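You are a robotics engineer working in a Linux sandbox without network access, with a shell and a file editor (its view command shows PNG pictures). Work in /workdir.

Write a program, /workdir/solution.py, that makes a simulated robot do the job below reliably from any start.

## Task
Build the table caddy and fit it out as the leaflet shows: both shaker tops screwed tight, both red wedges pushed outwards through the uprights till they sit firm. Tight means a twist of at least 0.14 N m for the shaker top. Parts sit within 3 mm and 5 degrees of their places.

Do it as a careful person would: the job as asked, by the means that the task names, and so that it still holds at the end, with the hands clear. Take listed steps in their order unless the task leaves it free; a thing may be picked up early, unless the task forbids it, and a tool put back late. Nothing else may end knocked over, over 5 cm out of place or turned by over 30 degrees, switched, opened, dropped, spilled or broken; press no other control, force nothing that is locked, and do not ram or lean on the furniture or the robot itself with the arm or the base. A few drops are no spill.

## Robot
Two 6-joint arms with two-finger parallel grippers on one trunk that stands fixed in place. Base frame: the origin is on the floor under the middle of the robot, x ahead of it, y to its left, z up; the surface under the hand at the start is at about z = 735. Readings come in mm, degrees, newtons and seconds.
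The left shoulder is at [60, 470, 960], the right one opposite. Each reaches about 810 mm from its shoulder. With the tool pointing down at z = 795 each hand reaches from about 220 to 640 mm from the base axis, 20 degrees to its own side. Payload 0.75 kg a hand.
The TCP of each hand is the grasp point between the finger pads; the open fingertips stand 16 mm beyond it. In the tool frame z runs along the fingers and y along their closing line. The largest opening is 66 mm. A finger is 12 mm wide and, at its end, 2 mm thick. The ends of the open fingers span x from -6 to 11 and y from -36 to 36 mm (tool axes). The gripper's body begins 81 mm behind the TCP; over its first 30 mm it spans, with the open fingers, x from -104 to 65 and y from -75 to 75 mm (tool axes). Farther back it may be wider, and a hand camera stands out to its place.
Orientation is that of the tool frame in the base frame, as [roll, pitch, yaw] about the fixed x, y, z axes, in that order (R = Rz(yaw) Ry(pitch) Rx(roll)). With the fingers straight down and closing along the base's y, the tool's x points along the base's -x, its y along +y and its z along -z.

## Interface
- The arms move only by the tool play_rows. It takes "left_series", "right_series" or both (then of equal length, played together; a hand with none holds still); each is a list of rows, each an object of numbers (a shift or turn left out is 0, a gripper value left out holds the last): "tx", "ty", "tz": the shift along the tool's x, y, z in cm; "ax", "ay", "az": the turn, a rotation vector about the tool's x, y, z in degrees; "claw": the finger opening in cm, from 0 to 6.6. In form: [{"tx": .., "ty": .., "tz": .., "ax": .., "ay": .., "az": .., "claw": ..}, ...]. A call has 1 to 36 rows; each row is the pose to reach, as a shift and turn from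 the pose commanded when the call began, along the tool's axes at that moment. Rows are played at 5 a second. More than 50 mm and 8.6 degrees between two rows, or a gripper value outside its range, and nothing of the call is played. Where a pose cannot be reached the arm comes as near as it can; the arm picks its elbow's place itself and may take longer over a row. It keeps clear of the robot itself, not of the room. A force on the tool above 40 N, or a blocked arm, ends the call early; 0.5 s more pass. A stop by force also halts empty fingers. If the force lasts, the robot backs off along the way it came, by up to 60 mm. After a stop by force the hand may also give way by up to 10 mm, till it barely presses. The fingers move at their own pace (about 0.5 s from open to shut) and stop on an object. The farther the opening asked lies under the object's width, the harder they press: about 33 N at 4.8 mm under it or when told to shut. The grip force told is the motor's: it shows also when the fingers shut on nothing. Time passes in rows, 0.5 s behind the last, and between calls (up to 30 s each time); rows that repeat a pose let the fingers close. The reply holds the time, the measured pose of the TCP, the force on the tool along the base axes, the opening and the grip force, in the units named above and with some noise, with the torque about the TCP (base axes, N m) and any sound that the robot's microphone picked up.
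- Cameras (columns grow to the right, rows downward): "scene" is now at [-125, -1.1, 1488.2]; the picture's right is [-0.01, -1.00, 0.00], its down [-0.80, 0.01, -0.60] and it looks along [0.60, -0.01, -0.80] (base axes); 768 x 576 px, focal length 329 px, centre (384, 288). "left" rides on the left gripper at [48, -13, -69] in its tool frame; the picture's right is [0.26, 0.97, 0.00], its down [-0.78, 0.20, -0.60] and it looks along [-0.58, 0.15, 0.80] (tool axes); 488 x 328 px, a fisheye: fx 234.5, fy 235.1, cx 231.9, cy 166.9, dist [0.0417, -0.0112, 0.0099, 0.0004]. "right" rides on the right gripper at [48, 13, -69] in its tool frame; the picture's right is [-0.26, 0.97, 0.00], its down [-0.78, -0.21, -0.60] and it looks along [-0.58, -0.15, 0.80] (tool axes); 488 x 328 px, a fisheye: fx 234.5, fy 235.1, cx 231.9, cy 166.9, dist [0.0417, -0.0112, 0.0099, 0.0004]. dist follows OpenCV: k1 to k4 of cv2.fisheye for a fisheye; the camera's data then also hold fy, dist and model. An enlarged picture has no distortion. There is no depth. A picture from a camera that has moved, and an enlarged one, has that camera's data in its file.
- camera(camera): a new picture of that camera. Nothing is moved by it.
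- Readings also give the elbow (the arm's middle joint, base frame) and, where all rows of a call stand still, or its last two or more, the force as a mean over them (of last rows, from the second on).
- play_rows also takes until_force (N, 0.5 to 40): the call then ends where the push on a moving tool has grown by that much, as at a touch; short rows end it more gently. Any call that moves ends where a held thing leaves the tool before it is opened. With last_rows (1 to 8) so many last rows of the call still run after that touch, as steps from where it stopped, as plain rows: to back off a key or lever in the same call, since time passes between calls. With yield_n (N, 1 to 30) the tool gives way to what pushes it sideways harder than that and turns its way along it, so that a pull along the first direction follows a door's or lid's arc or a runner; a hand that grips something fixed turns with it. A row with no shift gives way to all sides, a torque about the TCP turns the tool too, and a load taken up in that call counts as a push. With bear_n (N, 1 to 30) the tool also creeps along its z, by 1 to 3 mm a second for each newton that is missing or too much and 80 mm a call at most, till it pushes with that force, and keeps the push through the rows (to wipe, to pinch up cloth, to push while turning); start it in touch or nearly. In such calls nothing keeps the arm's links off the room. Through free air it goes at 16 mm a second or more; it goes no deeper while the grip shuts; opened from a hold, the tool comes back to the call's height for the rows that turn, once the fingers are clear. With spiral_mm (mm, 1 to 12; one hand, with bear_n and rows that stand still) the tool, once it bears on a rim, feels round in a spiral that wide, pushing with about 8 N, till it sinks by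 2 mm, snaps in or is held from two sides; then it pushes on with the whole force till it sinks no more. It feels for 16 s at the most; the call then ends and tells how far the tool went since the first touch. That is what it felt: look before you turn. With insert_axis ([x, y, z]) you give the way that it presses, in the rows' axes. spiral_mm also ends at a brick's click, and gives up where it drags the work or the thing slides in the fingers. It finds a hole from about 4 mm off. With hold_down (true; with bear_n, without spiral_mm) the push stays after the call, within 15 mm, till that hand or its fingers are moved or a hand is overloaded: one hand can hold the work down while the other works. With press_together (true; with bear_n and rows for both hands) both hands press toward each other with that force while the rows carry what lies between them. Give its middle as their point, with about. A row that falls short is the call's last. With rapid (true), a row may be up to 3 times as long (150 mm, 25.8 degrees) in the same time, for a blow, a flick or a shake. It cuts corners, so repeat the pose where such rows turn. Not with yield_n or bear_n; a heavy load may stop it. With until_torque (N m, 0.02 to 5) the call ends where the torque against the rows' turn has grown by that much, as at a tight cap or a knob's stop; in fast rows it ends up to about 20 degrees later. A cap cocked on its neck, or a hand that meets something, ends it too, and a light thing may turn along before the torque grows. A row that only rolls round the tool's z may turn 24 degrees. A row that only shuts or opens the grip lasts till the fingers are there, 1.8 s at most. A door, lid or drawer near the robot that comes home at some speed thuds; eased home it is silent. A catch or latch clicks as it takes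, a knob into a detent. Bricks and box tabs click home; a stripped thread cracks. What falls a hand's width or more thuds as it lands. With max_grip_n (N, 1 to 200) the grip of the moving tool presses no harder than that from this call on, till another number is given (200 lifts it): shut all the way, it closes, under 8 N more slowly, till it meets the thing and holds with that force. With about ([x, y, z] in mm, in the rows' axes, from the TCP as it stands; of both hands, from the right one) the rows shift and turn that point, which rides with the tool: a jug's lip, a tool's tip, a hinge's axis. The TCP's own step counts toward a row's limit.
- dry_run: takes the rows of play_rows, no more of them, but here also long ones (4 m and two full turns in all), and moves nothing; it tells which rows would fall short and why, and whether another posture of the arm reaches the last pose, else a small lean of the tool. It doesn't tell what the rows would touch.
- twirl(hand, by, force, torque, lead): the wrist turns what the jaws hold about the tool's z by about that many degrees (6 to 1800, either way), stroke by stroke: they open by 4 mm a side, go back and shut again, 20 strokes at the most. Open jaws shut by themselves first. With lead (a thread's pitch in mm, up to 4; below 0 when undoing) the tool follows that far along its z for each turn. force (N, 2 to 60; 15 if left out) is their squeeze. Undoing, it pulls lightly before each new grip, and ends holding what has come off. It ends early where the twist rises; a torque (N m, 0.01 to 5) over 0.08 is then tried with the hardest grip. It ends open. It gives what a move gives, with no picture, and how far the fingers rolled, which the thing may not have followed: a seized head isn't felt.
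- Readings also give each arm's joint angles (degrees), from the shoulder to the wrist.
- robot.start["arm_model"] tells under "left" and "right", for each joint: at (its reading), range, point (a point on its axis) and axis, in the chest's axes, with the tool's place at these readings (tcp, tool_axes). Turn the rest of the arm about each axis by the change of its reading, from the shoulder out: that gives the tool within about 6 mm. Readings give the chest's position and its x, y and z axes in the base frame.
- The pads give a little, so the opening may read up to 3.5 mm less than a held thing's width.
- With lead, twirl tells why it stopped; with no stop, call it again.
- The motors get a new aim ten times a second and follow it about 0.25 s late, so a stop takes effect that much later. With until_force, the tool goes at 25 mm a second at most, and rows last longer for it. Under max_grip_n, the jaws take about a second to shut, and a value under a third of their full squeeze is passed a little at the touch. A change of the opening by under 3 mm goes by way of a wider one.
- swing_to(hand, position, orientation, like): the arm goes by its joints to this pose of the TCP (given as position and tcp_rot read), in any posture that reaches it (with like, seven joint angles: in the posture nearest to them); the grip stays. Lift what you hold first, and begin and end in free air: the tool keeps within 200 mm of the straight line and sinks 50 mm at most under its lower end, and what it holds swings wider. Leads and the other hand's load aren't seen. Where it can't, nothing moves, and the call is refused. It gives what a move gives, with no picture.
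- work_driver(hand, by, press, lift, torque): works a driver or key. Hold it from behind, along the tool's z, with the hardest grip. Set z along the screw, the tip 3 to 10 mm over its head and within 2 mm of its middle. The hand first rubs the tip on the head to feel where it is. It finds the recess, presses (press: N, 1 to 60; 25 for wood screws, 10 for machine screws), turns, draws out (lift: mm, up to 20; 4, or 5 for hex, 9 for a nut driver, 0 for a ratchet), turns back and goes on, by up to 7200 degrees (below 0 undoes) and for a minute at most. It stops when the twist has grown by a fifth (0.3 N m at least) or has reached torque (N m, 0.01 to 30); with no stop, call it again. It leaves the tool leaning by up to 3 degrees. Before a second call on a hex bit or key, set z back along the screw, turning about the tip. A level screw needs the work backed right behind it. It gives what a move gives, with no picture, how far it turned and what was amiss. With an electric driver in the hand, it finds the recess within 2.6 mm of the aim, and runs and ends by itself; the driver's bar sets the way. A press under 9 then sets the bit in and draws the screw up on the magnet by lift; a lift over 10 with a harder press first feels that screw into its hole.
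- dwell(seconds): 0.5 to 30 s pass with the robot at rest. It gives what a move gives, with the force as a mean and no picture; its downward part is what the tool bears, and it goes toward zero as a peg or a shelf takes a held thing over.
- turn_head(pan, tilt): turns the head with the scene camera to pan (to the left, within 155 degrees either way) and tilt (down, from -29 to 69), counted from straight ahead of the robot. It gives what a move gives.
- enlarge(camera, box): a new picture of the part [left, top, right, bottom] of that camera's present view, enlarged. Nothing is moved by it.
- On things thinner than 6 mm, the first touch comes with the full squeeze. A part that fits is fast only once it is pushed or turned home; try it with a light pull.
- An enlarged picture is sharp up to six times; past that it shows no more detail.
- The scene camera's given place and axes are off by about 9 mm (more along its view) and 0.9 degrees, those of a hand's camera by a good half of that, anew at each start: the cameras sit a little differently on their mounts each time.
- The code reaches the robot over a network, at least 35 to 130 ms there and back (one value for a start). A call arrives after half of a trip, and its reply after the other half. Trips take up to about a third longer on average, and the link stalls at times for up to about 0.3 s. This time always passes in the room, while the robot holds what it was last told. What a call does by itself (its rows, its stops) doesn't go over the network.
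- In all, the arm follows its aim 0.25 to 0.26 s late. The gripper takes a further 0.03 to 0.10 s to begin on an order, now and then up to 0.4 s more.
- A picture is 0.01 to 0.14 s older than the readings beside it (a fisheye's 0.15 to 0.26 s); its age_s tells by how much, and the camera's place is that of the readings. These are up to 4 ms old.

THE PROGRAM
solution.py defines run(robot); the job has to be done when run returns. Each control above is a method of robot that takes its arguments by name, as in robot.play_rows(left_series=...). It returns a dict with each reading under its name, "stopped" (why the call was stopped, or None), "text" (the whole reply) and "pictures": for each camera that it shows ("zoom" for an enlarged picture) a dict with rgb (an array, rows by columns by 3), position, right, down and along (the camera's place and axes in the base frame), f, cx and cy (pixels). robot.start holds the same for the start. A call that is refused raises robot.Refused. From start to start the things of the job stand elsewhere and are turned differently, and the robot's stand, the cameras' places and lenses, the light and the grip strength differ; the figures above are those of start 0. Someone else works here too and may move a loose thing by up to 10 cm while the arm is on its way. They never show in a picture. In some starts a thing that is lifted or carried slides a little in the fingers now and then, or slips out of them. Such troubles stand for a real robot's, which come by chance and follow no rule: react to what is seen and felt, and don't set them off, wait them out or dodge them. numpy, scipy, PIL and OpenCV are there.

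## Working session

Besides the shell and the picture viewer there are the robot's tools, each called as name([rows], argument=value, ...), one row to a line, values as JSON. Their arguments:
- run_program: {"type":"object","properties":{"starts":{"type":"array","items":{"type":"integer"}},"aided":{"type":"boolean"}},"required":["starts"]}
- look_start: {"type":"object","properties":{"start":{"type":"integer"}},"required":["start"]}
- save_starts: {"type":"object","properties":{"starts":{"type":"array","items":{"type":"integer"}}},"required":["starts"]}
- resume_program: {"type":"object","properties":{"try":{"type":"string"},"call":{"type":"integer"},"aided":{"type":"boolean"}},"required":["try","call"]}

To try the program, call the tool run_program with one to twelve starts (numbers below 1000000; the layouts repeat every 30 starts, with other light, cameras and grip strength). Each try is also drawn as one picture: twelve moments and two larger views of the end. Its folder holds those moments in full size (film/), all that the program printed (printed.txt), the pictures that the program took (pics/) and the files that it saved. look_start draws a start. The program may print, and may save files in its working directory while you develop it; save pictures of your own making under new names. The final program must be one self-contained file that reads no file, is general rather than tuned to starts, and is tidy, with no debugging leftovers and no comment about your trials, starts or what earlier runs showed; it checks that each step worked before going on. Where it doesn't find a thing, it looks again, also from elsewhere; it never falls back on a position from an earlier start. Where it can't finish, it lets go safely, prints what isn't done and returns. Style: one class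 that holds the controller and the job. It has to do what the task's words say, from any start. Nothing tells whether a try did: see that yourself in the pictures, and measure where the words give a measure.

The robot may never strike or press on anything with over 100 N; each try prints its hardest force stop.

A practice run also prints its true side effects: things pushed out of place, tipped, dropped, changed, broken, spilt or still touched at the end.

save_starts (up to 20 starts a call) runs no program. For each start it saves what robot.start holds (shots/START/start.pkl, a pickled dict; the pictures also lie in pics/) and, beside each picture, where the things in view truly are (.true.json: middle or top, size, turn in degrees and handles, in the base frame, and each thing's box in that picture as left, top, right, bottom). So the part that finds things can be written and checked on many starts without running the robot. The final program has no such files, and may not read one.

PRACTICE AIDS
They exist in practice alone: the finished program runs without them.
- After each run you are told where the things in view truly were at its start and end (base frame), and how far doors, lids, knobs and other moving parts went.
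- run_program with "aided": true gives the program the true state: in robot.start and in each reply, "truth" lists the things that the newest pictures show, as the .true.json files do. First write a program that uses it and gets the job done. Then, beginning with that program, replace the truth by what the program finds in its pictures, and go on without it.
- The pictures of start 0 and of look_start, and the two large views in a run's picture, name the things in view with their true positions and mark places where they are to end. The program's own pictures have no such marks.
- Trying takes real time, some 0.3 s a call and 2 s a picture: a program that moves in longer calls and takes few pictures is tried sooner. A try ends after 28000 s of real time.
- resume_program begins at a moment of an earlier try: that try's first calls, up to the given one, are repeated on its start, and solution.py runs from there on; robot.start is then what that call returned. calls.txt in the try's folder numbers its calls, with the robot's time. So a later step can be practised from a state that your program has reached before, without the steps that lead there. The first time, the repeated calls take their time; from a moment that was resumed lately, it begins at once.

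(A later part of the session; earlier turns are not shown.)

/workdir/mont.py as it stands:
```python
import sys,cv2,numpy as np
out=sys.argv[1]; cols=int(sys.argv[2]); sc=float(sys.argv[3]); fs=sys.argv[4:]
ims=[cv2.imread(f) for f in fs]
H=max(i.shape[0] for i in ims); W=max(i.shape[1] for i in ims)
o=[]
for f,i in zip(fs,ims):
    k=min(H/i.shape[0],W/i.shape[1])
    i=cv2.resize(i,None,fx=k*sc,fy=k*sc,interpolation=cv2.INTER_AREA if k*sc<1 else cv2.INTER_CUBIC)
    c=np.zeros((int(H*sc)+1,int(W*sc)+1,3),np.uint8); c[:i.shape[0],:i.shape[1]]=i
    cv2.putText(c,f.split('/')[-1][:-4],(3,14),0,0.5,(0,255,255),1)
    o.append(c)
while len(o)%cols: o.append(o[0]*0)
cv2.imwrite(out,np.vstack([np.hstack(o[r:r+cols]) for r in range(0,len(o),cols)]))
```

View /workdir/pics/m.png

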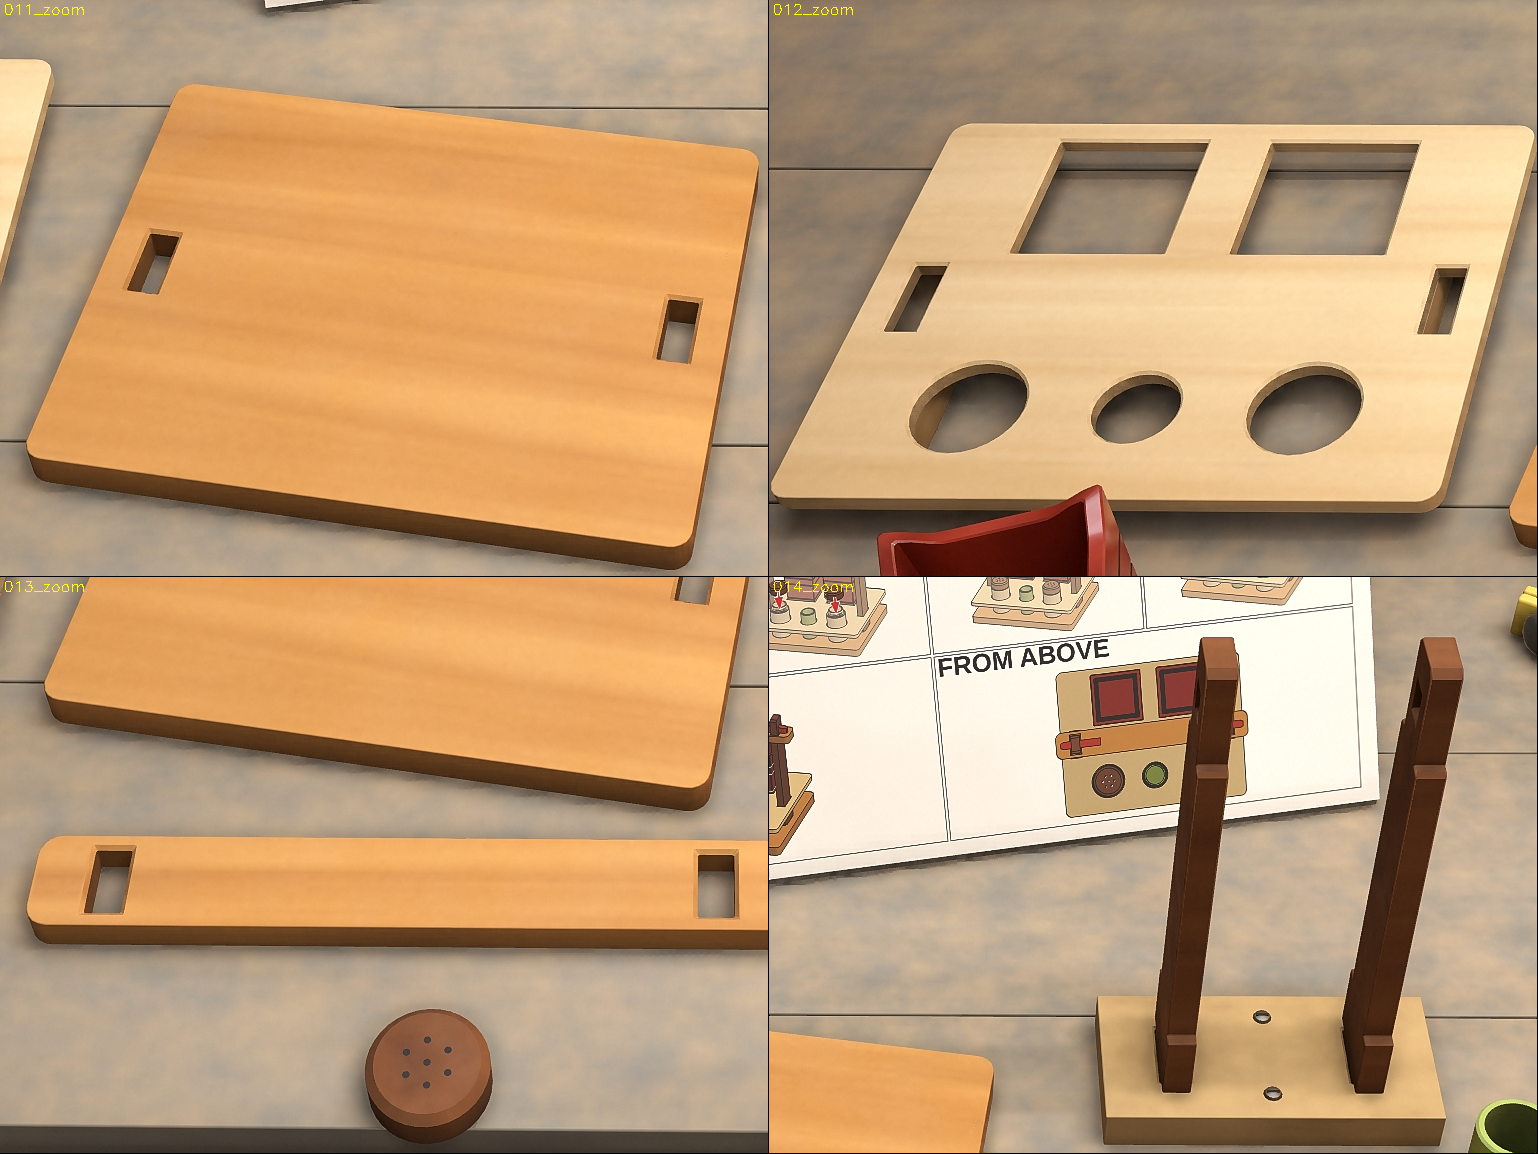

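View /workdir/pics/m2.png

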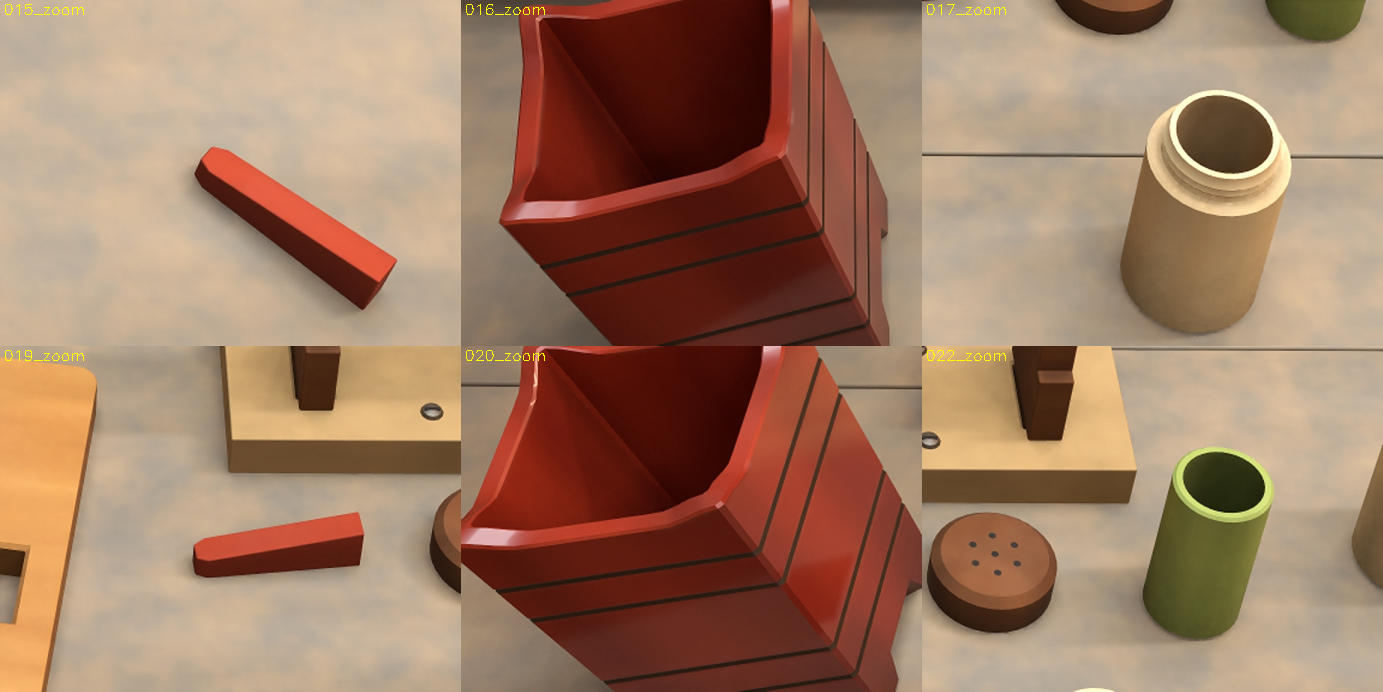

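```bash
mkdir -p /workdir/dev && cd /workdir && cat > dev/kin.py <<'E'
import numpy as np, cv2, pickle
from scipy.spatial.transform import Rotation as Rot
np.set_printoptions(precision=2,suppress=True,linewidth=160)
def rv(v):
    return cv2.Rodrigues(np.asarray(v,float))[0]
def Rz(a): return rv([0,0,np.radians(a)])
def Ry(a): return rv([0,np.radians(a),0])
def Rx(a): return rv([np.radians(a),0,0])
def TF(R=np.eye(3),p=(0,0,0)):
    T=np.eye(4); T[:3,:3]=R; T[:3,3]=p; return T
def inv(T):
    return TF(T[:3,:3].T,-T[:3,:3].T@T[:3,3])
def logR(R): return Rot.from_matrix(R).as_rotvec()
DOWN=np.diag([-1.,1,-1])
def read(r,h): return TF(Rot.from_euler('xyz',r[h+'_tcp_rot'],degrees=True).as_matrix(),r[h+'_position'])
def camT(p):
    R=np.c_[p['right'],p['down'],p['along']]; u,_,v=np.linalg.svd(R); return TF(u@v,p['position'])
def project(p,X,T=None):
    T=camT(p) if T is None else T
    c=(np.atleast_2d(X)-T[:3,3])@T[:3,:3]
    if p.get('model')=='fisheye':
        r=np.hypot(c[:,0],c[:,1])+1e-9; th=np.arctan2(r,c[:,2]); k=p['dist']
        td=th*(1+k[0]*th**2+k[1]*th**4+k[2]*th**6+k[3]*th**8)
        return np.c_[p['cx']+p['f']*td*c[:,0]/r,p['cy']+p['fy']*td*c[:,1]/r]
    return np.c_[p['cx']+p['f']*c[:,0]/c[:,2],p['cy']+p['f']*c[:,1]/c[:,2]]
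class Kin:
    def __init__(s,m,chest=(0,0,960)):
        k=[0,1,3,4,5,6]
        s.at=np.radians(np.array(m['at'])[k]); s.rng=np.radians(np.array(m['range'])[k])
        s.pt=np.array(m['point'])[k]+chest; s.ax=np.array(m['axis'])[k]; s.ax/=np.linalg.norm(s.ax,axis=1)[:,None]
        u,_,v=np.linalg.svd(np.array(m['tool_axes']).T)
        s.T0=TF(u@v,np.array(m['tcp'])+chest)
    def fk(s,q,full=False):
        T=np.eye(4); P=[];A=[]
        for i in range(6):
            P.append(T[:3,:3]@s.pt[i]+T[:3,3]); A.append(T[:3,:3]@s.ax[i])
            R=rv(s.ax[i]*(q[i]-s.at[i])); T=T@TF(R,s.pt[i]-R@s.pt[i])
        T=T@s.T0
        return (T,np.array(P),np.array(A)) if full else T
def joints(r,h): return np.radians(np.array(r[h+'_joint angles'])[[0,1,3,4,5,6]])
def swing(robot,h,T,**k):
    return robot.swing_to(hand=h,position=[float(x) for x in T[:3,3]],orientation=[float(x) for x in Rot.from_matrix(T[:3,:3]).as_euler('xyz',degrees=True)],**k)
E
python3 - <<'E'
import sys; sys.path.insert(0,'/workdir/dev')
from kin import *
for s in (0,1,5):
  d=pickle.load(open(f'/workdir/shots/{s}/start.pkl','rb'))
  for h in('left','right'):
    K=Kin(d['arm_model'][h]); T,P,A=K.fk(np.zeros(6),True)
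    if s==0: print(h,T,np.c_[P,A],sep='\n')
    else: print(T[:3,3],P[2],P[4])
    C=inv(read(d,h))@camT(d['pictures'][h]); print(np.round(C[:3].ravel(),3).tolist())
E
cat > dev/e2.py <<'E'
def run(robot):
    out=[]
    def keep(r,tag):
        out.append((tag,r)); return r
    def zoom(cam,X,w,tag):
        p=last[cam]; u,v=project(p,X)[0]; h=w*p['rgb'].shape[0]/p['rgb'].shape[1]
        try:
            r=robot.enlarge(camera=cam,box=[u-w/2,v-h/2,u+w/2,v+h/2])
        except robot.Refused as e:
            print('refused',tag,e); return
        z=r['pictures']['zoom']; print(tag,len(out),u,v,r['text'],z['rgb'].shape,{k:v for k,v in z.items() if k!='rgb'})
        keep(r,tag)
    last={}
    def pic(cam):
        r=keep(robot.camera(camera=cam),cam); last[cam]=r['pictures'][cam]; print(cam,list(r.keys()),last[cam]['position'],last[cam]['along'])
    keep(swing(robot,'left',TF(DOWN,[380,480,1100])),'m')
    keep(swing(robot,'right',TF(DOWN,[330,-600,1100])),'m')
    robot.turn_head(pan=0,tilt=45)
    pic('scene')
    zoom('scene',[800,-50,850],180,'leaf')
    keep(swing(robot,'left',TF(Rz(-30)@Ry(-30)@DOWN,[640,20,1000])),'m')
    pic('left')
    zoom('left',[800,-50,850],280,'leaf')
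    for y in (50,-50,-150):
        for z in (900,830):
            zoom('left',[800,y,z],110,'leaf')
    keep(swing(robot,'left',TF(DOWN,[380,480,1100])),'m')
    keep(swing(robot,'right',TF(Rz(90)@Ry(-50)@DOWN,[560,-560,900])),'m')
    pic('right')
    zoom('right',[570,-340,852],330,'up')
    for z in (940,860,780):
        zoom('right',[570,-340,z],110,'up')
    keep(swing(robot,'right',TF(DOWN,[400,-450,1050])),'m')
    for yaw in (0,90,180):
        keep(swing(robot,'right',TF(Rz(yaw)@DOWN,[330,-100,1000])),'m')
        zoom('scene',[330,-100,1080],190,'grip')
    keep(swing(robot,'left',TF(Rz(-90)@Ry(-60)@DOWN,[330,150,1000])),'m')
    for yaw in (180,90,0):
        keep(swing(robot,'right',TF(Rz(yaw)@DOWN,[330,-100,1000])),'m')
        pic('left')
        zoom('left',[330,-100,1080],280,'grip')
    pickle.dump(out,open('out.pkl','wb'))
E
cat dev/kin.py dev/e2.py > solution.py; grep -A15 "== 4 " tab.txt | cut -c1-90
```

```text
left
[[   1.      0.     -0.    119.46]
 [  -0.      1.      0.    469.93]
 [   0.     -0.      1.   1759.73]
 [   0.      0.      0.      1.  ]]
[[  60.    470.    911.9     0.      0.     -1.  ]
 [  60.    470.    960.     -0.      1.      0.  ]
 [ 119.55  469.96 1259.96   -0.      1.     -0.  ]
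 [ 119.49  470.06 1459.98   -0.      0.     -1.  ]
 [ 119.56  469.97 1559.99   -0.      1.     -0.  ]
 [ 119.6   469.97 1664.71   -0.     -0.     -1.  ]]
[0.255, -0.776, -0.577, 48.202, 0.967, 0.203, 0.153, -12.399, -0.002, -0.597, 0.802, -69.296]
right
[[   1.     -0.     -0.    119.45]
 [   0.      1.      0.   -470.03]
 [   0.     -0.      1.   1759.84]
 [   0.      0.      0.      1.  ]]
[[  60.   -470.    912.      0.      0.      1.  ]
 [  60.   -470.    960.     -0.      1.      0.  ]
 [ 119.52 -469.97 1259.99   -0.      1.      0.  ]
 [ 119.57 -469.97 1460.03    0.      0.      1.  ]
 [ 119.49 -470.   1560.03    0.      1.     -0.  ]
 [ 119.49 -470.04 1664.84    0.      0.      1.  ]]
[-0.257, -0.775, -0.578, 48.691, 0.966, -0.207, -0.152, 11.995, -0.001, -0.597, 0.802, -70.063]
[ 119.61  470.02 1759.81] [ 119.52  470.01 1260.04] [ 119.59  470.03 1560.09]
[0.256, -0.775, -0.578, 46.901, 0.967, 0.205, 0.153, -12.879, 0.0, -0.598, 0.802, -69.028]
[ 119.58 -469.94 1759.71] [ 119.59 -470.01 1260.05] [ 119.65 -470.   1559.99]
[-0.257, -0.775, -0.577, 47.014, 0.967, -0.206, -0.153, 13.665, -0.0, -0.597, 0.802, -70.171]
[ 119.42  470.01 1759.67] [ 119.55  470.02 1259.99] [ 119.55  470.04 1559.94]
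[0.255, -0.777, -0.576, 48.431, 0.967, 0.204, 0.152, -12.867, -0.001, -0.596, 0.803, -69.091]
[ 119.41 -470.1  1759.78] [ 119.53 -469.99 1259.96] [ 119.48 -469.97 1560.  ]
[-0.257, -0.777, -0.575, 47.73, 0.967, -0.206, -0.153, 11.715, 0.0, -0.595, 0.804, -70.211]
== 4 cam [-118.1   -8.  1498.2] 317.2 (576, 768, 3) [-5.1, 46.1] L [349.2, 43.1, 1020.2] R
    caddy base         [533.0, -81.0, 743.0] [256.0, 200.0, 16.0] 84.0 0 [735.0, 751.0] 
    dark upright       [570.0, -340.0, 852.0] [12.0, 44.0, 228.0] -90.0 0 [738.0, 966.0] 
    dark upright       [570.0, -260.0, 852.0] [12.0, 44.0, 228.0] -90.0 0 [738.0, 966.0] 
    handle bar         [349.0, -80.0, 742.0] [270.0, 36.0, 14.0] -83.0 0 [735.0, 749.0] 
    lacquered holder   [324.0, 115.0, 794.0] [70.0, 70.0, 118.0] 89.0 0 [735.0, 853.0] 
    lacquered holder   [343.0, 282.0, 794.0] [70.0, 70.0, 118.0] 60.0 0 [735.0, 853.0] 
    pierced plate      [515.0, 250.0, 755.0] [256.0, 200.0, 8.0] -90.0 0 [751.0, 759.0] 
    red wedge          [474.0, -467.0, 743.0] [56.0, 10.0, 17.0] -64.0 0 [735.0, 752.0] 
    red wedge          [510.0, -290.0, 743.0] [56.0, 10.0, 17.0] -105.0 0 [735.0, 752.0] 
    shaker top         [327.0, -386.0, 743.0] [43.0, 43.0, 16.0] -41.0 0 [735.0, 751.0] 
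    shaker top         [630.0, -469.0, 743.0] [43.0, 43.0, 16.0] -104.0 0 [735.0, 751.0] 
    spice shaker       [406.0, -325.0, 772.0] [42.0, 42.0, 74.0] -173.0 0 [735.0, 809.0] 
    spice shaker       [486.0, -382.0, 772.0] [42.0, 42.0, 74.0] -29.0 0 [735.0, 809.0] 
    toothpick pot      [339.0, -299.0, 766.0] [32.0, 32.0, 62.0] 14.0 0 [735.0, 797.0] 
== 5 cam [-113.8  -14.  1506.9] 296.4 (576, 768, 3) [-8.5, 40.7] L [285.0, 42.9, 1054.4] R
```

run_program(starts=[4], aided=true)

```text
start 4: the program crashed; ended at 6 s after 6 calls; force stops 0; side effects: none; picture: runs/005_start4/film.png
truly, at the start (base frame, mm): caddy base middle [533.0, -81.0, 743.0], turned 84.0 degrees; pierced plate middle [515.0, 250.0, 755.0], turned -90.0 degrees; handle bar middle [349.0, -80.0, 742.0], turned -83.0 degrees; dark upright middle [570.0, -260.0, 852.0], turned -90.0 degrees; red wedge middle [510.0, -290.0, 743.0], turned -105.0 degrees; lacquered holder middle [324.0, 115.0, 794.0], turned 89.0 degrees; spice shaker middle [406.0, -325.0, 772.0], turned -173.0 degrees; dark upright middle [570.0, -340.0, 852.0], turned -90.0 degrees; red wedge middle [474.0, -467.0, 743.0], turned -64.0 degrees; lacquered holder middle [343.0, 282.0, 794.0], turned 60.0 degrees; spice shaker middle [486.0, -382.0, 772.0], turned -29.0 degrees; toothpick pot middle [339.0, -299.0, 766.0], turned 14.0 degrees; shaker top middle [327.0, -386.0, 743.0], turned -41.0 degrees; shaker top middle [630.0, -469.0, 743.0], turned -104.0 degrees
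truly, at the end (base frame, mm): caddy base middle [533.0, -81.0, 743.0], turned 84.0 degrees; pierced plate middle [515.0, 250.0, 755.0], turned -90.0 degrees; handle bar middle [349.0, -80.0, 742.0], turned -83.0 degrees; dark upright middle [570.0, -260.0, 852.0], turned -90.0 degrees; red wedge middle [510.0, -290.0, 743.0], turned -105.0 degrees; lacquered holder middle [324.0, 115.0, 794.0], turned 89.0 degrees; spice shaker middle [406.0, -325.0, 772.0], turned -173.0 degrees; dark upright middle [570.0, -340.0, 852.0], turned -90.0 degrees; red wedge middle [474.0, -467.0, 743.0], turned -64.0 degrees; lacquered holder middle [343.0, 282.0, 794.0], turned 60.0 degrees; spice shaker middle [486.0, -382.0, 772.0], turned -29.0 degrees; toothpick pot middle [339.0, -299.0, 766.0], turned 14.0 degrees; shaker top middle [327.0, -386.0, 743.0], turned -41.0 degrees; shaker top middle [630.0, -469.0, 743.0], turned -104.0 degrees
scene ['stopped', 'text', 'taken', 'truth', 'pictures'] [-116.7    0.1 1499.8] [ 0.71  0.   -0.71]
leaf 3 398.6762241834914 233.43506896277643 4.27 times; it has an f, cx and cy of its own (576, 768, 3) {'position': array([-116.7,    0.1, 1499.8]), 'right': array([ 0., -1.,  0.]), 'down': array([-0.71, -0.  , -0.71]), 'along': array([ 0.71,  0.  , -0.71]), 'f': 1353.4, 'cx': 321.3, 'cy': 521.0, 'age_s': 0.039}
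Traceback (most recent call last):
  File "solution.py", line 63, in run
    keep(swing(robot,'left',TF(Rz(-30)@Ry(-30)@DOWN,[640,20,1000])),'m')
         ~~~~~^^^^^^^^^^^^^^^^^^^^^^^^^^^^^^^^^^^^^^^^^^^^^^^^^^^^^
  File "solution.py", line 42, in swing
    return robot.swing_to(hand=h,position=[float(x) for x in T[:3,3]],orientation=[float(x) for x in Rot.from_matrix(T[:3,:3]).as_euler('xyz',degrees=True)],**k)
           ~~~~~~~~~~~~~~^^^^^^^^^^^^^^^^^^^^^^^^^^^^^^^^^^^^^^^^^^^^^^^^^^^^^^^^^^^^^^^^^^^^^^^^^^^^^^^^^^^^^^^^^^^^^^^^^^^^^^^^^^^^^^^^^^^^^^^^^^^^^^^^^^^^^^^^
Refused: it found no way there; nothing moved
```

```bash
cd /workdir && cat >> dev/kin.py <<'E'
SH={'left':np.array([60,470,960.]),'right':np.array([60,-470,960.])}
def reach(h,T): return np.linalg.norm(T[:3,3]-199.8*T[:3,2]-SH[h])
E
sed -i 's/TF(Rz(-30)@Ry(-30)@DOWN,\[640,20,1000\])/TF(Rz(-25)@Ry(-20)@DOWN,[560,40,960])/' dev/e2.py
python3 - <<'E'
import sys; sys.path.insert(0,'/workdir/dev')
from kin import *
print(reach('left',TF(Rz(-25)@Ry(-20)@DOWN,[560,40,960])),reach('right',TF(Rz(90)@Ry(-50)@DOWN,[560,-560,900])))
E
cat dev/kin.py dev/e2.py > solution.py
```

```text
622.9367800723936 560.1415773021017
```

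run_program(starts=[4], aided=true)

```text
start 4: the program crashed; ended at 6 s after 6 calls; force stops 0; side effects: none; picture: runs/006_start4/film.png
truly, at the start (base frame, mm): caddy base middle [533.0, -81.0, 743.0], turned 84.0 degrees; pierced plate middle [515.0, 250.0, 755.0], turned -90.0 degrees; handle bar middle [349.0, -80.0, 742.0], turned -83.0 degrees; dark upright middle [570.0, -260.0, 852.0], turned -90.0 degrees; red wedge middle [510.0, -290.0, 743.0], turned -105.0 degrees; lacquered holder middle [324.0, 115.0, 794.0], turned 89.0 degrees; spice shaker middle [406.0, -325.0, 772.0], turned -173.0 degrees; dark upright middle [570.0, -340.0, 852.0], turned -90.0 degrees; red wedge middle [474.0, -467.0, 743.0], turned -64.0 degrees; lacquered holder middle [343.0, 282.0, 794.0], turned 60.0 degrees; spice shaker middle [486.0, -382.0, 772.0], turned -29.0 degrees; toothpick pot middle [339.0, -299.0, 766.0], turned 14.0 degrees; shaker top middle [327.0, -386.0, 743.0], turned -41.0 degrees; shaker top middle [630.0, -469.0, 743.0], turned -104.0 degrees
truly, at the end (base frame, mm): caddy base middle [533.0, -81.0, 743.0], turned 84.0 degrees; pierced plate middle [515.0, 250.0, 755.0], turned -90.0 degrees; handle bar middle [349.0, -80.0, 742.0], turned -83.0 degrees; dark upright middle [570.0, -260.0, 852.0], turned -90.0 degrees; red wedge middle [510.0, -290.0, 743.0], turned -105.0 degrees; lacquered holder middle [324.0, 115.0, 794.0], turned 89.0 degrees; spice shaker middle [406.0, -325.0, 772.0], turned -173.0 degrees; dark upright middle [570.0, -340.0, 852.0], turned -90.0 degrees; red wedge middle [474.0, -467.0, 743.0], turned -64.0 degrees; lacquered holder middle [343.0, 282.0, 794.0], turned 60.0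 degrees; spice shaker middle [486.0, -382.0, 772.0], turned -29.0 degrees; toothpick pot middle [339.0, -299.0, 766.0], turned 14.0 degrees; shaker top middle [327.0, -386.0, 743.0], turned -41.0 degrees; shaker top middle [630.0, -469.0, 743.0], turned -104.0 degrees
scene ['stopped', 'text', 'taken', 'truth', 'pictures'] [-116.7    0.  1499.8] [ 0.71  0.   -0.71]
leaf 3 398.385710573797 233.4265822976854 4.27 times; it has an f, cx and cy of its own (576, 768, 3) {'position': array([-116.7,    0. , 1499.8]), 'right': array([ 0., -1.,  0.]), 'down': array([-0.71, -0.  , -0.71]), 'along': array([ 0.71,  0.  , -0.71]), 'f': 1353.4, 'cx': 322.6, 'cy': 521.0, 'age_s': 0.039}
Traceback (most recent call last):
  File "solution.py", line 65, in run
    keep(swing(robot,'left',TF(Rz(-25)@Ry(-20)@DOWN,[560,40,960])),'m')
         ~~~~~^^^^^^^^^^^^^^^^^^^^^^^^^^^^^^^^^^^^^^^^^^^^^^^^^^^^
  File "solution.py", line 42, in swing
    return robot.swing_to(hand=h,position=[float(x) for x in T[:3,3]],orientation=[float(x) for x in Rot.from_matrix(T[:3,:3]).as_euler('xyz',degrees=True)],**k)
           ~~~~~~~~~~~~~~^^^^^^^^^^^^^^^^^^^^^^^^^^^^^^^^^^^^^^^^^^^^^^^^^^^^^^^^^^^^^^^^^^^^^^^^^^^^^^^^^^^^^^^^^^^^^^^^^^^^^^^^^^^^^^^^^^^^^^^^^^^^^^^^^^^^^^^^
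Refused: it found no way there; nothing moved
```

```bash
cd /workdir && sed -i 's/TF(Rz(-25)@Ry(-20)@DOWN,\[560,40,960\])/TF(Rz(-15)@Ry(-85)@DOWN@Rz(180),[650,0,950])/' dev/e2.py
python3 - <<'E'
import sys; sys.path.insert(0,'/workdir/dev')
from kin import *
print(reach('left',TF(Rz(-15)@Ry(-85)@DOWN@Rz(180),[650,0,950])))
E
cat dev/kin.py dev/e2.py > solution.py
```

```text
577.3936813273763
```

run_program(starts=[4], aided=true)

```text
start 4: the program ran to its end; ended at 32 s after 38 calls; force stops 0; side effects: none; picture: runs/007_start4/film.png
truly, at the start (base frame, mm): caddy base middle [533.0, -81.0, 743.0], turned 84.0 degrees; pierced plate middle [515.0, 250.0, 755.0], turned -90.0 degrees; handle bar middle [349.0, -80.0, 742.0], turned -83.0 degrees; dark upright middle [570.0, -260.0, 852.0], turned -90.0 degrees; red wedge middle [510.0, -290.0, 743.0], turned -105.0 degrees; lacquered holder middle [324.0, 115.0, 794.0], turned 89.0 degrees; spice shaker middle [406.0, -325.0, 772.0], turned -173.0 degrees; dark upright middle [570.0, -340.0, 852.0], turned -90.0 degrees; red wedge middle [474.0, -467.0, 743.0], turned -64.0 degrees; lacquered holder middle [343.0, 282.0, 794.0], turned 60.0 degrees; spice shaker middle [486.0, -382.0, 772.0], turned -29.0 degrees; toothpick pot middle [339.0, -299.0, 766.0], turned 14.0 degrees; shaker top middle [327.0, -386.0, 743.0], turned -41.0 degrees; shaker top middle [630.0, -469.0, 743.0], turned -104.0 degrees
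truly, at the end (base frame, mm): caddy base middle [533.0, -81.0, 743.0], turned 84.0 degrees; pierced plate middle [515.0, 250.0, 755.0], turned -90.0 degrees; handle bar middle [349.0, -80.0, 742.0], turned -83.0 degrees; dark upright middle [570.0, -260.0, 852.0], turned -90.0 degrees; red wedge middle [510.0, -290.0, 743.0], turned -105.0 degrees; lacquered holder middle [324.0, 115.0, 794.0], turned 89.0 degrees; spice shaker middle [406.0, -325.0, 772.0], turned -173.0 degrees; dark upright middle [570.0, -340.0, 852.0], turned -90.0 degrees; red wedge middle [474.0, -467.0, 743.0], turned -64.0 degrees; lacquered holder middle [343.0, 282.0, 794.0], turned 60.0 degrees; spice shaker middle [486.0, -382.0, 772.0], turned -29.0 degrees; toothpick pot middle [339.0, -299.0, 766.0], turned 14.0 degrees; shaker top middle [327.0, -386.0, 743.0], turned -41.0 degrees; shaker top middle [630.0, -469.0, 743.0], turned -104.0 degrees
 0.193}
up 19 231.53287422200364 93.77305253285898 4.08 times; it has an f, cx and cy of its own (488, 488, 3) {'position': array([ 545.4, -641.3,  901.8]), 'right': array([-0.96,  0.17,  0.22]), 'down': array([0.23, 0.04, 0.97]), 'along': array([ 0.15,  0.99, -0.08]), 'f': 955.6, 'cx': 245.9, 'cy': 561.6, 'age_s': 0.189}
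grip 22 435.83017839686835 277.644897930564 4.04 times; it has an f, cx and cy of its own (576, 768, 3) {'position': array([-116.7,    0. , 1499.8]), 'right': array([ 0., -1.,  0.]), 'down': array([-0.71, -0.  , -0.71]), 'along': array([ 0.71,  0.  , -0.71]), 'f': 1282.2, 'cx': 174.6, 'cy': 329.8, 'age_s': 0.05}
grip 24 435.83017839686835 277.644897930564 4.04 times; it has an f, cx and cy of its own (576, 768, 3) {'position': array([-116.7,    0. , 1499.8]), 'right': array([ 0., -1.,  0.]), 'down': array([-0.71, -0.  , -0.71]), 'along': array([ 0.71,  0.  , -0.71]), 'f': 1282.2, 'cx': 174.6, 'cy': 329.8, 'age_s': 0.028}
grip 26 435.83017839686835 277.644897930564 4.04 times; it has an f, cx and cy of its own (576, 768, 3) {'position': array([-116.7,    0. , 1499.8]), 'right': array([ 0., -1.,  0.]), 'down': array([-0.71, -0.  , -0.71]), 'along': array([ 0.71,  0.  , -0.71]), 'f': 1282.2, 'cx': 174.6, 'cy': 329.8, 'age_s': 0.039}
left ['stopped', 'text', 'taken', 'truth', 'pictures'] [317.9 235.3 991.2] [ 0.15 -0.98  0.09]
grip 30 197.87542545175333 199.18468612512575 1.36 times; it has an f, cx and cy of its own (488, 488, 3) {'position': array([317.9, 235.3, 991.2]), 'right': array([ 0.97,  0.12, -0.22]), 'down': array([0.21, 0.12, 0.97]), 'along': array([ 0.15, -0.98,  0.09]), 'f': 319.3, 'cx': 318.3, 'cy': 180.1, 'age_s': 0.245}
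left ['stopped', 'text', 'taken', 'truth', 'pictures'] [317.7 235.4 990.8] [ 0.15 -0.98  0.09]
grip 33 197.80333935564147 199.58825891985794 1.36 times; it has an f, cx and cy of its own (488, 488, 3) {'position': array([317.7, 235.4, 990.7]), 'right': array([ 0.97,  0.12, -0.23]), 'down': array([0.21, 0.12, 0.97]), 'along': array([ 0.15, -0.98,  0.09]), 'f': 319.0, 'cx': 318.5, 'cy': 179.4, 'age_s': 0.233}
left ['stopped', 'text', 'taken', 'truth', 'pictures'] [317.5 235.3 990.5] [ 0.15 -0.98  0.09]
grip 36 197.80051102796733 199.83755773127166 1.36 times; it has an f, cx and cy of its own (488, 488, 3) {'position': array([317.5, 235.3, 990.5]), 'right': array([ 0.97,  0.12, -0.23]), 'down': array([0.21, 0.12, 0.97]), 'along': array([ 0.15, -0.98,  0.09]), 'f': 318.9, 'cx': 318.5, 'cy': 178.9, 'age_s': 0.25}
```

```bash
cd /workdir; P=runs/007_start4/pics; ls $P/*.png | xargs -n1 basename | tr '\n' ' '; sed -n 3,6p runs/007_start4/printed.txt | cut -c1-420;  python3 mont.py pics/m.png 3 1 $P/010_zoom.png $P/012_zoom.png $P/014_zoom.png $P/011_zoom.png $P/013_zoom.png $P/015_zoom.png
```

```text
000_left.png 000_right.png 000_scene.png 005_scene.png 006_zoom.png 008_left.png 009_zoom.png 010_zoom.png 011_zoom.png 012_zoom.png 013_zoom.png 014_zoom.png 015_zoom.png 019_right.png 020_zoom.png 021_zoom.png 022_zoom.png 023_zoom.png 027_zoom.png 029_zoom.png 032_zoom.png 035_left.png 036_zoom.png 039_left.png 040_zoom.png 042_left.png 043_zoom.png left ['stopped', 'text', 'taken', 'truth', 'pictures'] [591.1  28.8 991. ] [ 0.67 -0.33 -0.67]
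leaf 6 225.7667285657124 124.21422002134652 1.37 times; it has an f, cx and cy of its own (488, 488, 3) {'position': array([591.1,  28.9, 991. ]), 'right': array([-0.23, -0.94,  0.24]), 'down': array([-0.71, -0.01, -0.71]), 'along': array([ 0.67, -0.33, -0.67]), 'f': 322.2, 'cx': 257.4, 'cy': 323.6, 'age_s': 0.228}
leaf 7 134.2885269755527 74.69477973542759 3.21 times; it has an f, cx and cy of its own (488, 488, 3) {'position': array([591.1,  28.9, 991. ]), 'right': array([-0.23, -0.94,  0.24]), 'down': array([-0.71, -0.01, -0.71]), 'along': array([ 0.67, -0.33, -0.67]), 'f': 752.3, 'cx': 628.0, 'cy': 599.6, 'age_s': 0.225}
leaf 8 134.1292905607143 134.91840259858606 3.55 times; it has an f, cx and cy of its own (488, 488, 3) {'position': array([591.1,  28.9, 991. ]), 'right': array([-0.23, -0.94,  0.24]), 'down': array([-0.71, -0.01, -0.71]), 'along': array([ 0.67, -0.33, -0.67]), 'f': 832.7, 'cx': 641.2, 'cy': 377.8, 'age_s': 0.221}
```

View /workdir/pics/m.png

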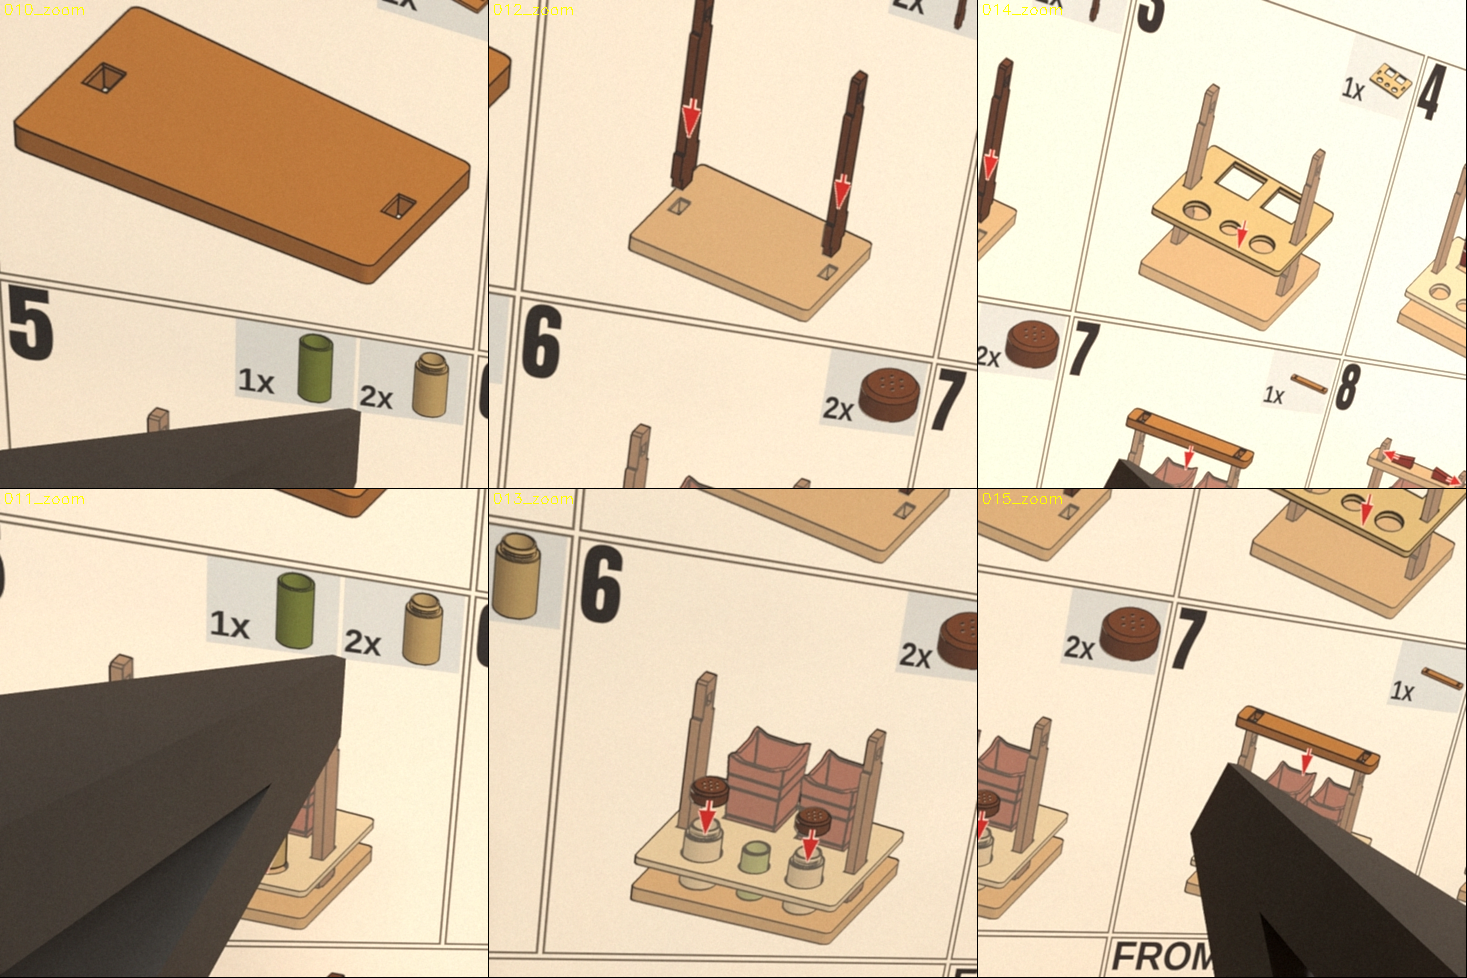

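```bash
cd /workdir && P=runs/007_start4/pics; python3 mont.py pics/m.png 2 1 $P/006_zoom.png $P/027_zoom.png $P/029_zoom.png $P/032_zoom.png;  python3 mont.py pics/m2.png 3 1 $P/020_zoom.png $P/021_zoom.png $P/023_zoom.png $P/036_zoom.png $P/040_zoom.png $P/043_zoom.png
```

```text
(no output)
```

View /workdir/pics/m.png

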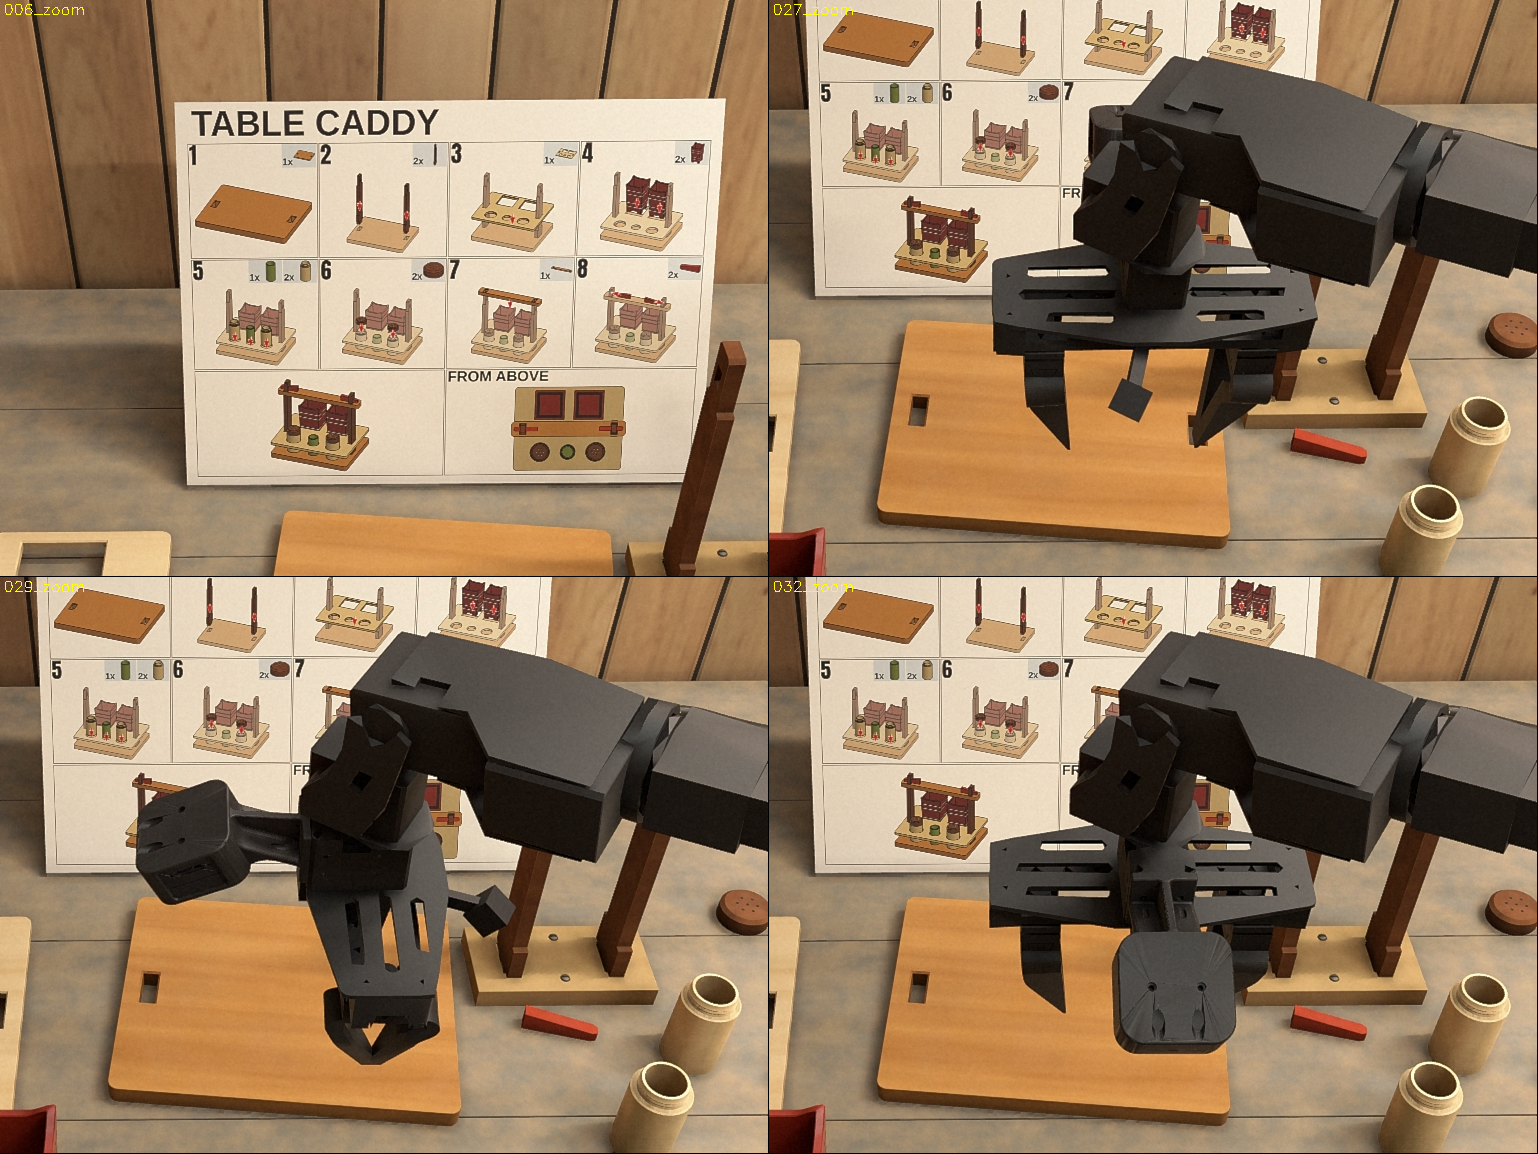

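View /workdir/pics/m2.png

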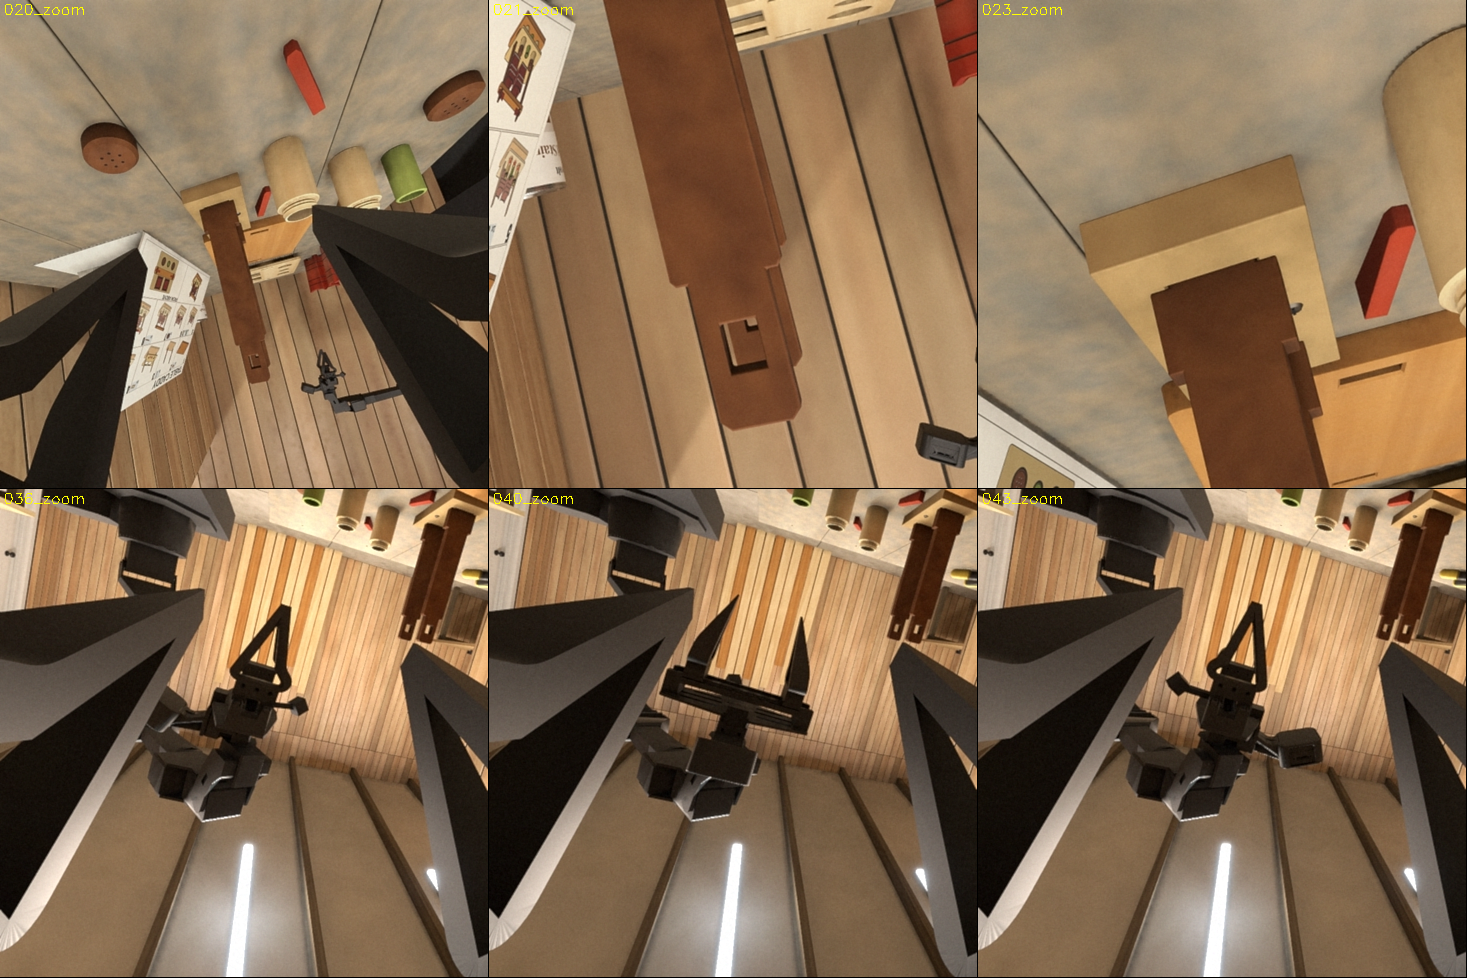

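```bash
cd /workdir
python3 - <<'E'
import sys; sys.path.insert(0,'/workdir/dev')
from kin import *
rows=[]
for h in('left','right'):
    ims=np.array([pickle.load(open(f'/workdir/shots/{s}/start.pkl','rb'))['pictures'][h]['rgb'] for s in range(30)]).astype(float)
    dark=(ims.max(3)<70).mean(0)
    rows.append(np.hstack([ims.mean(0)[:,:,::-1],np.dstack([dark*255]*3)]))
cv2.imwrite('/workdir/pics/m.png',cv2.resize(np.vstack(rows),None,fx=1.3,fy=1.3))
Z=pickle.load(open('/workdir/runs/004_start1/zooms.pkl','rb'))
def ortho(p,c,z,w,h,s=3):
    yy,xx=np.meshgrid(c[1]+w/2-np.arange(w*s)/s,c[0]+h/2-np.arange(h*s)/s)
    uv=project(p,np.c_[xx.ravel(),yy.ravel(),np.full(xx.size,z)]).astype(np.float32).reshape(*xx.shape,2)-0.5
    return cv2.remap(p['rgb'],uv[...,0],uv[...,1],cv2.INTER_CUBIC)[:,:,::-1]
cv2.imwrite('/workdir/pics/m2.png',np.vstack([ortho(Z[7],(515,400),759,300,250),ortho(Z[8],(335,100),749,300,80)]))
E
```

```text
[ WARN:0@0.802] global loadsave.cpp:1063 imwrite_ Unsupported depth image for selected encoder is fallbacked to CV_8U.
```

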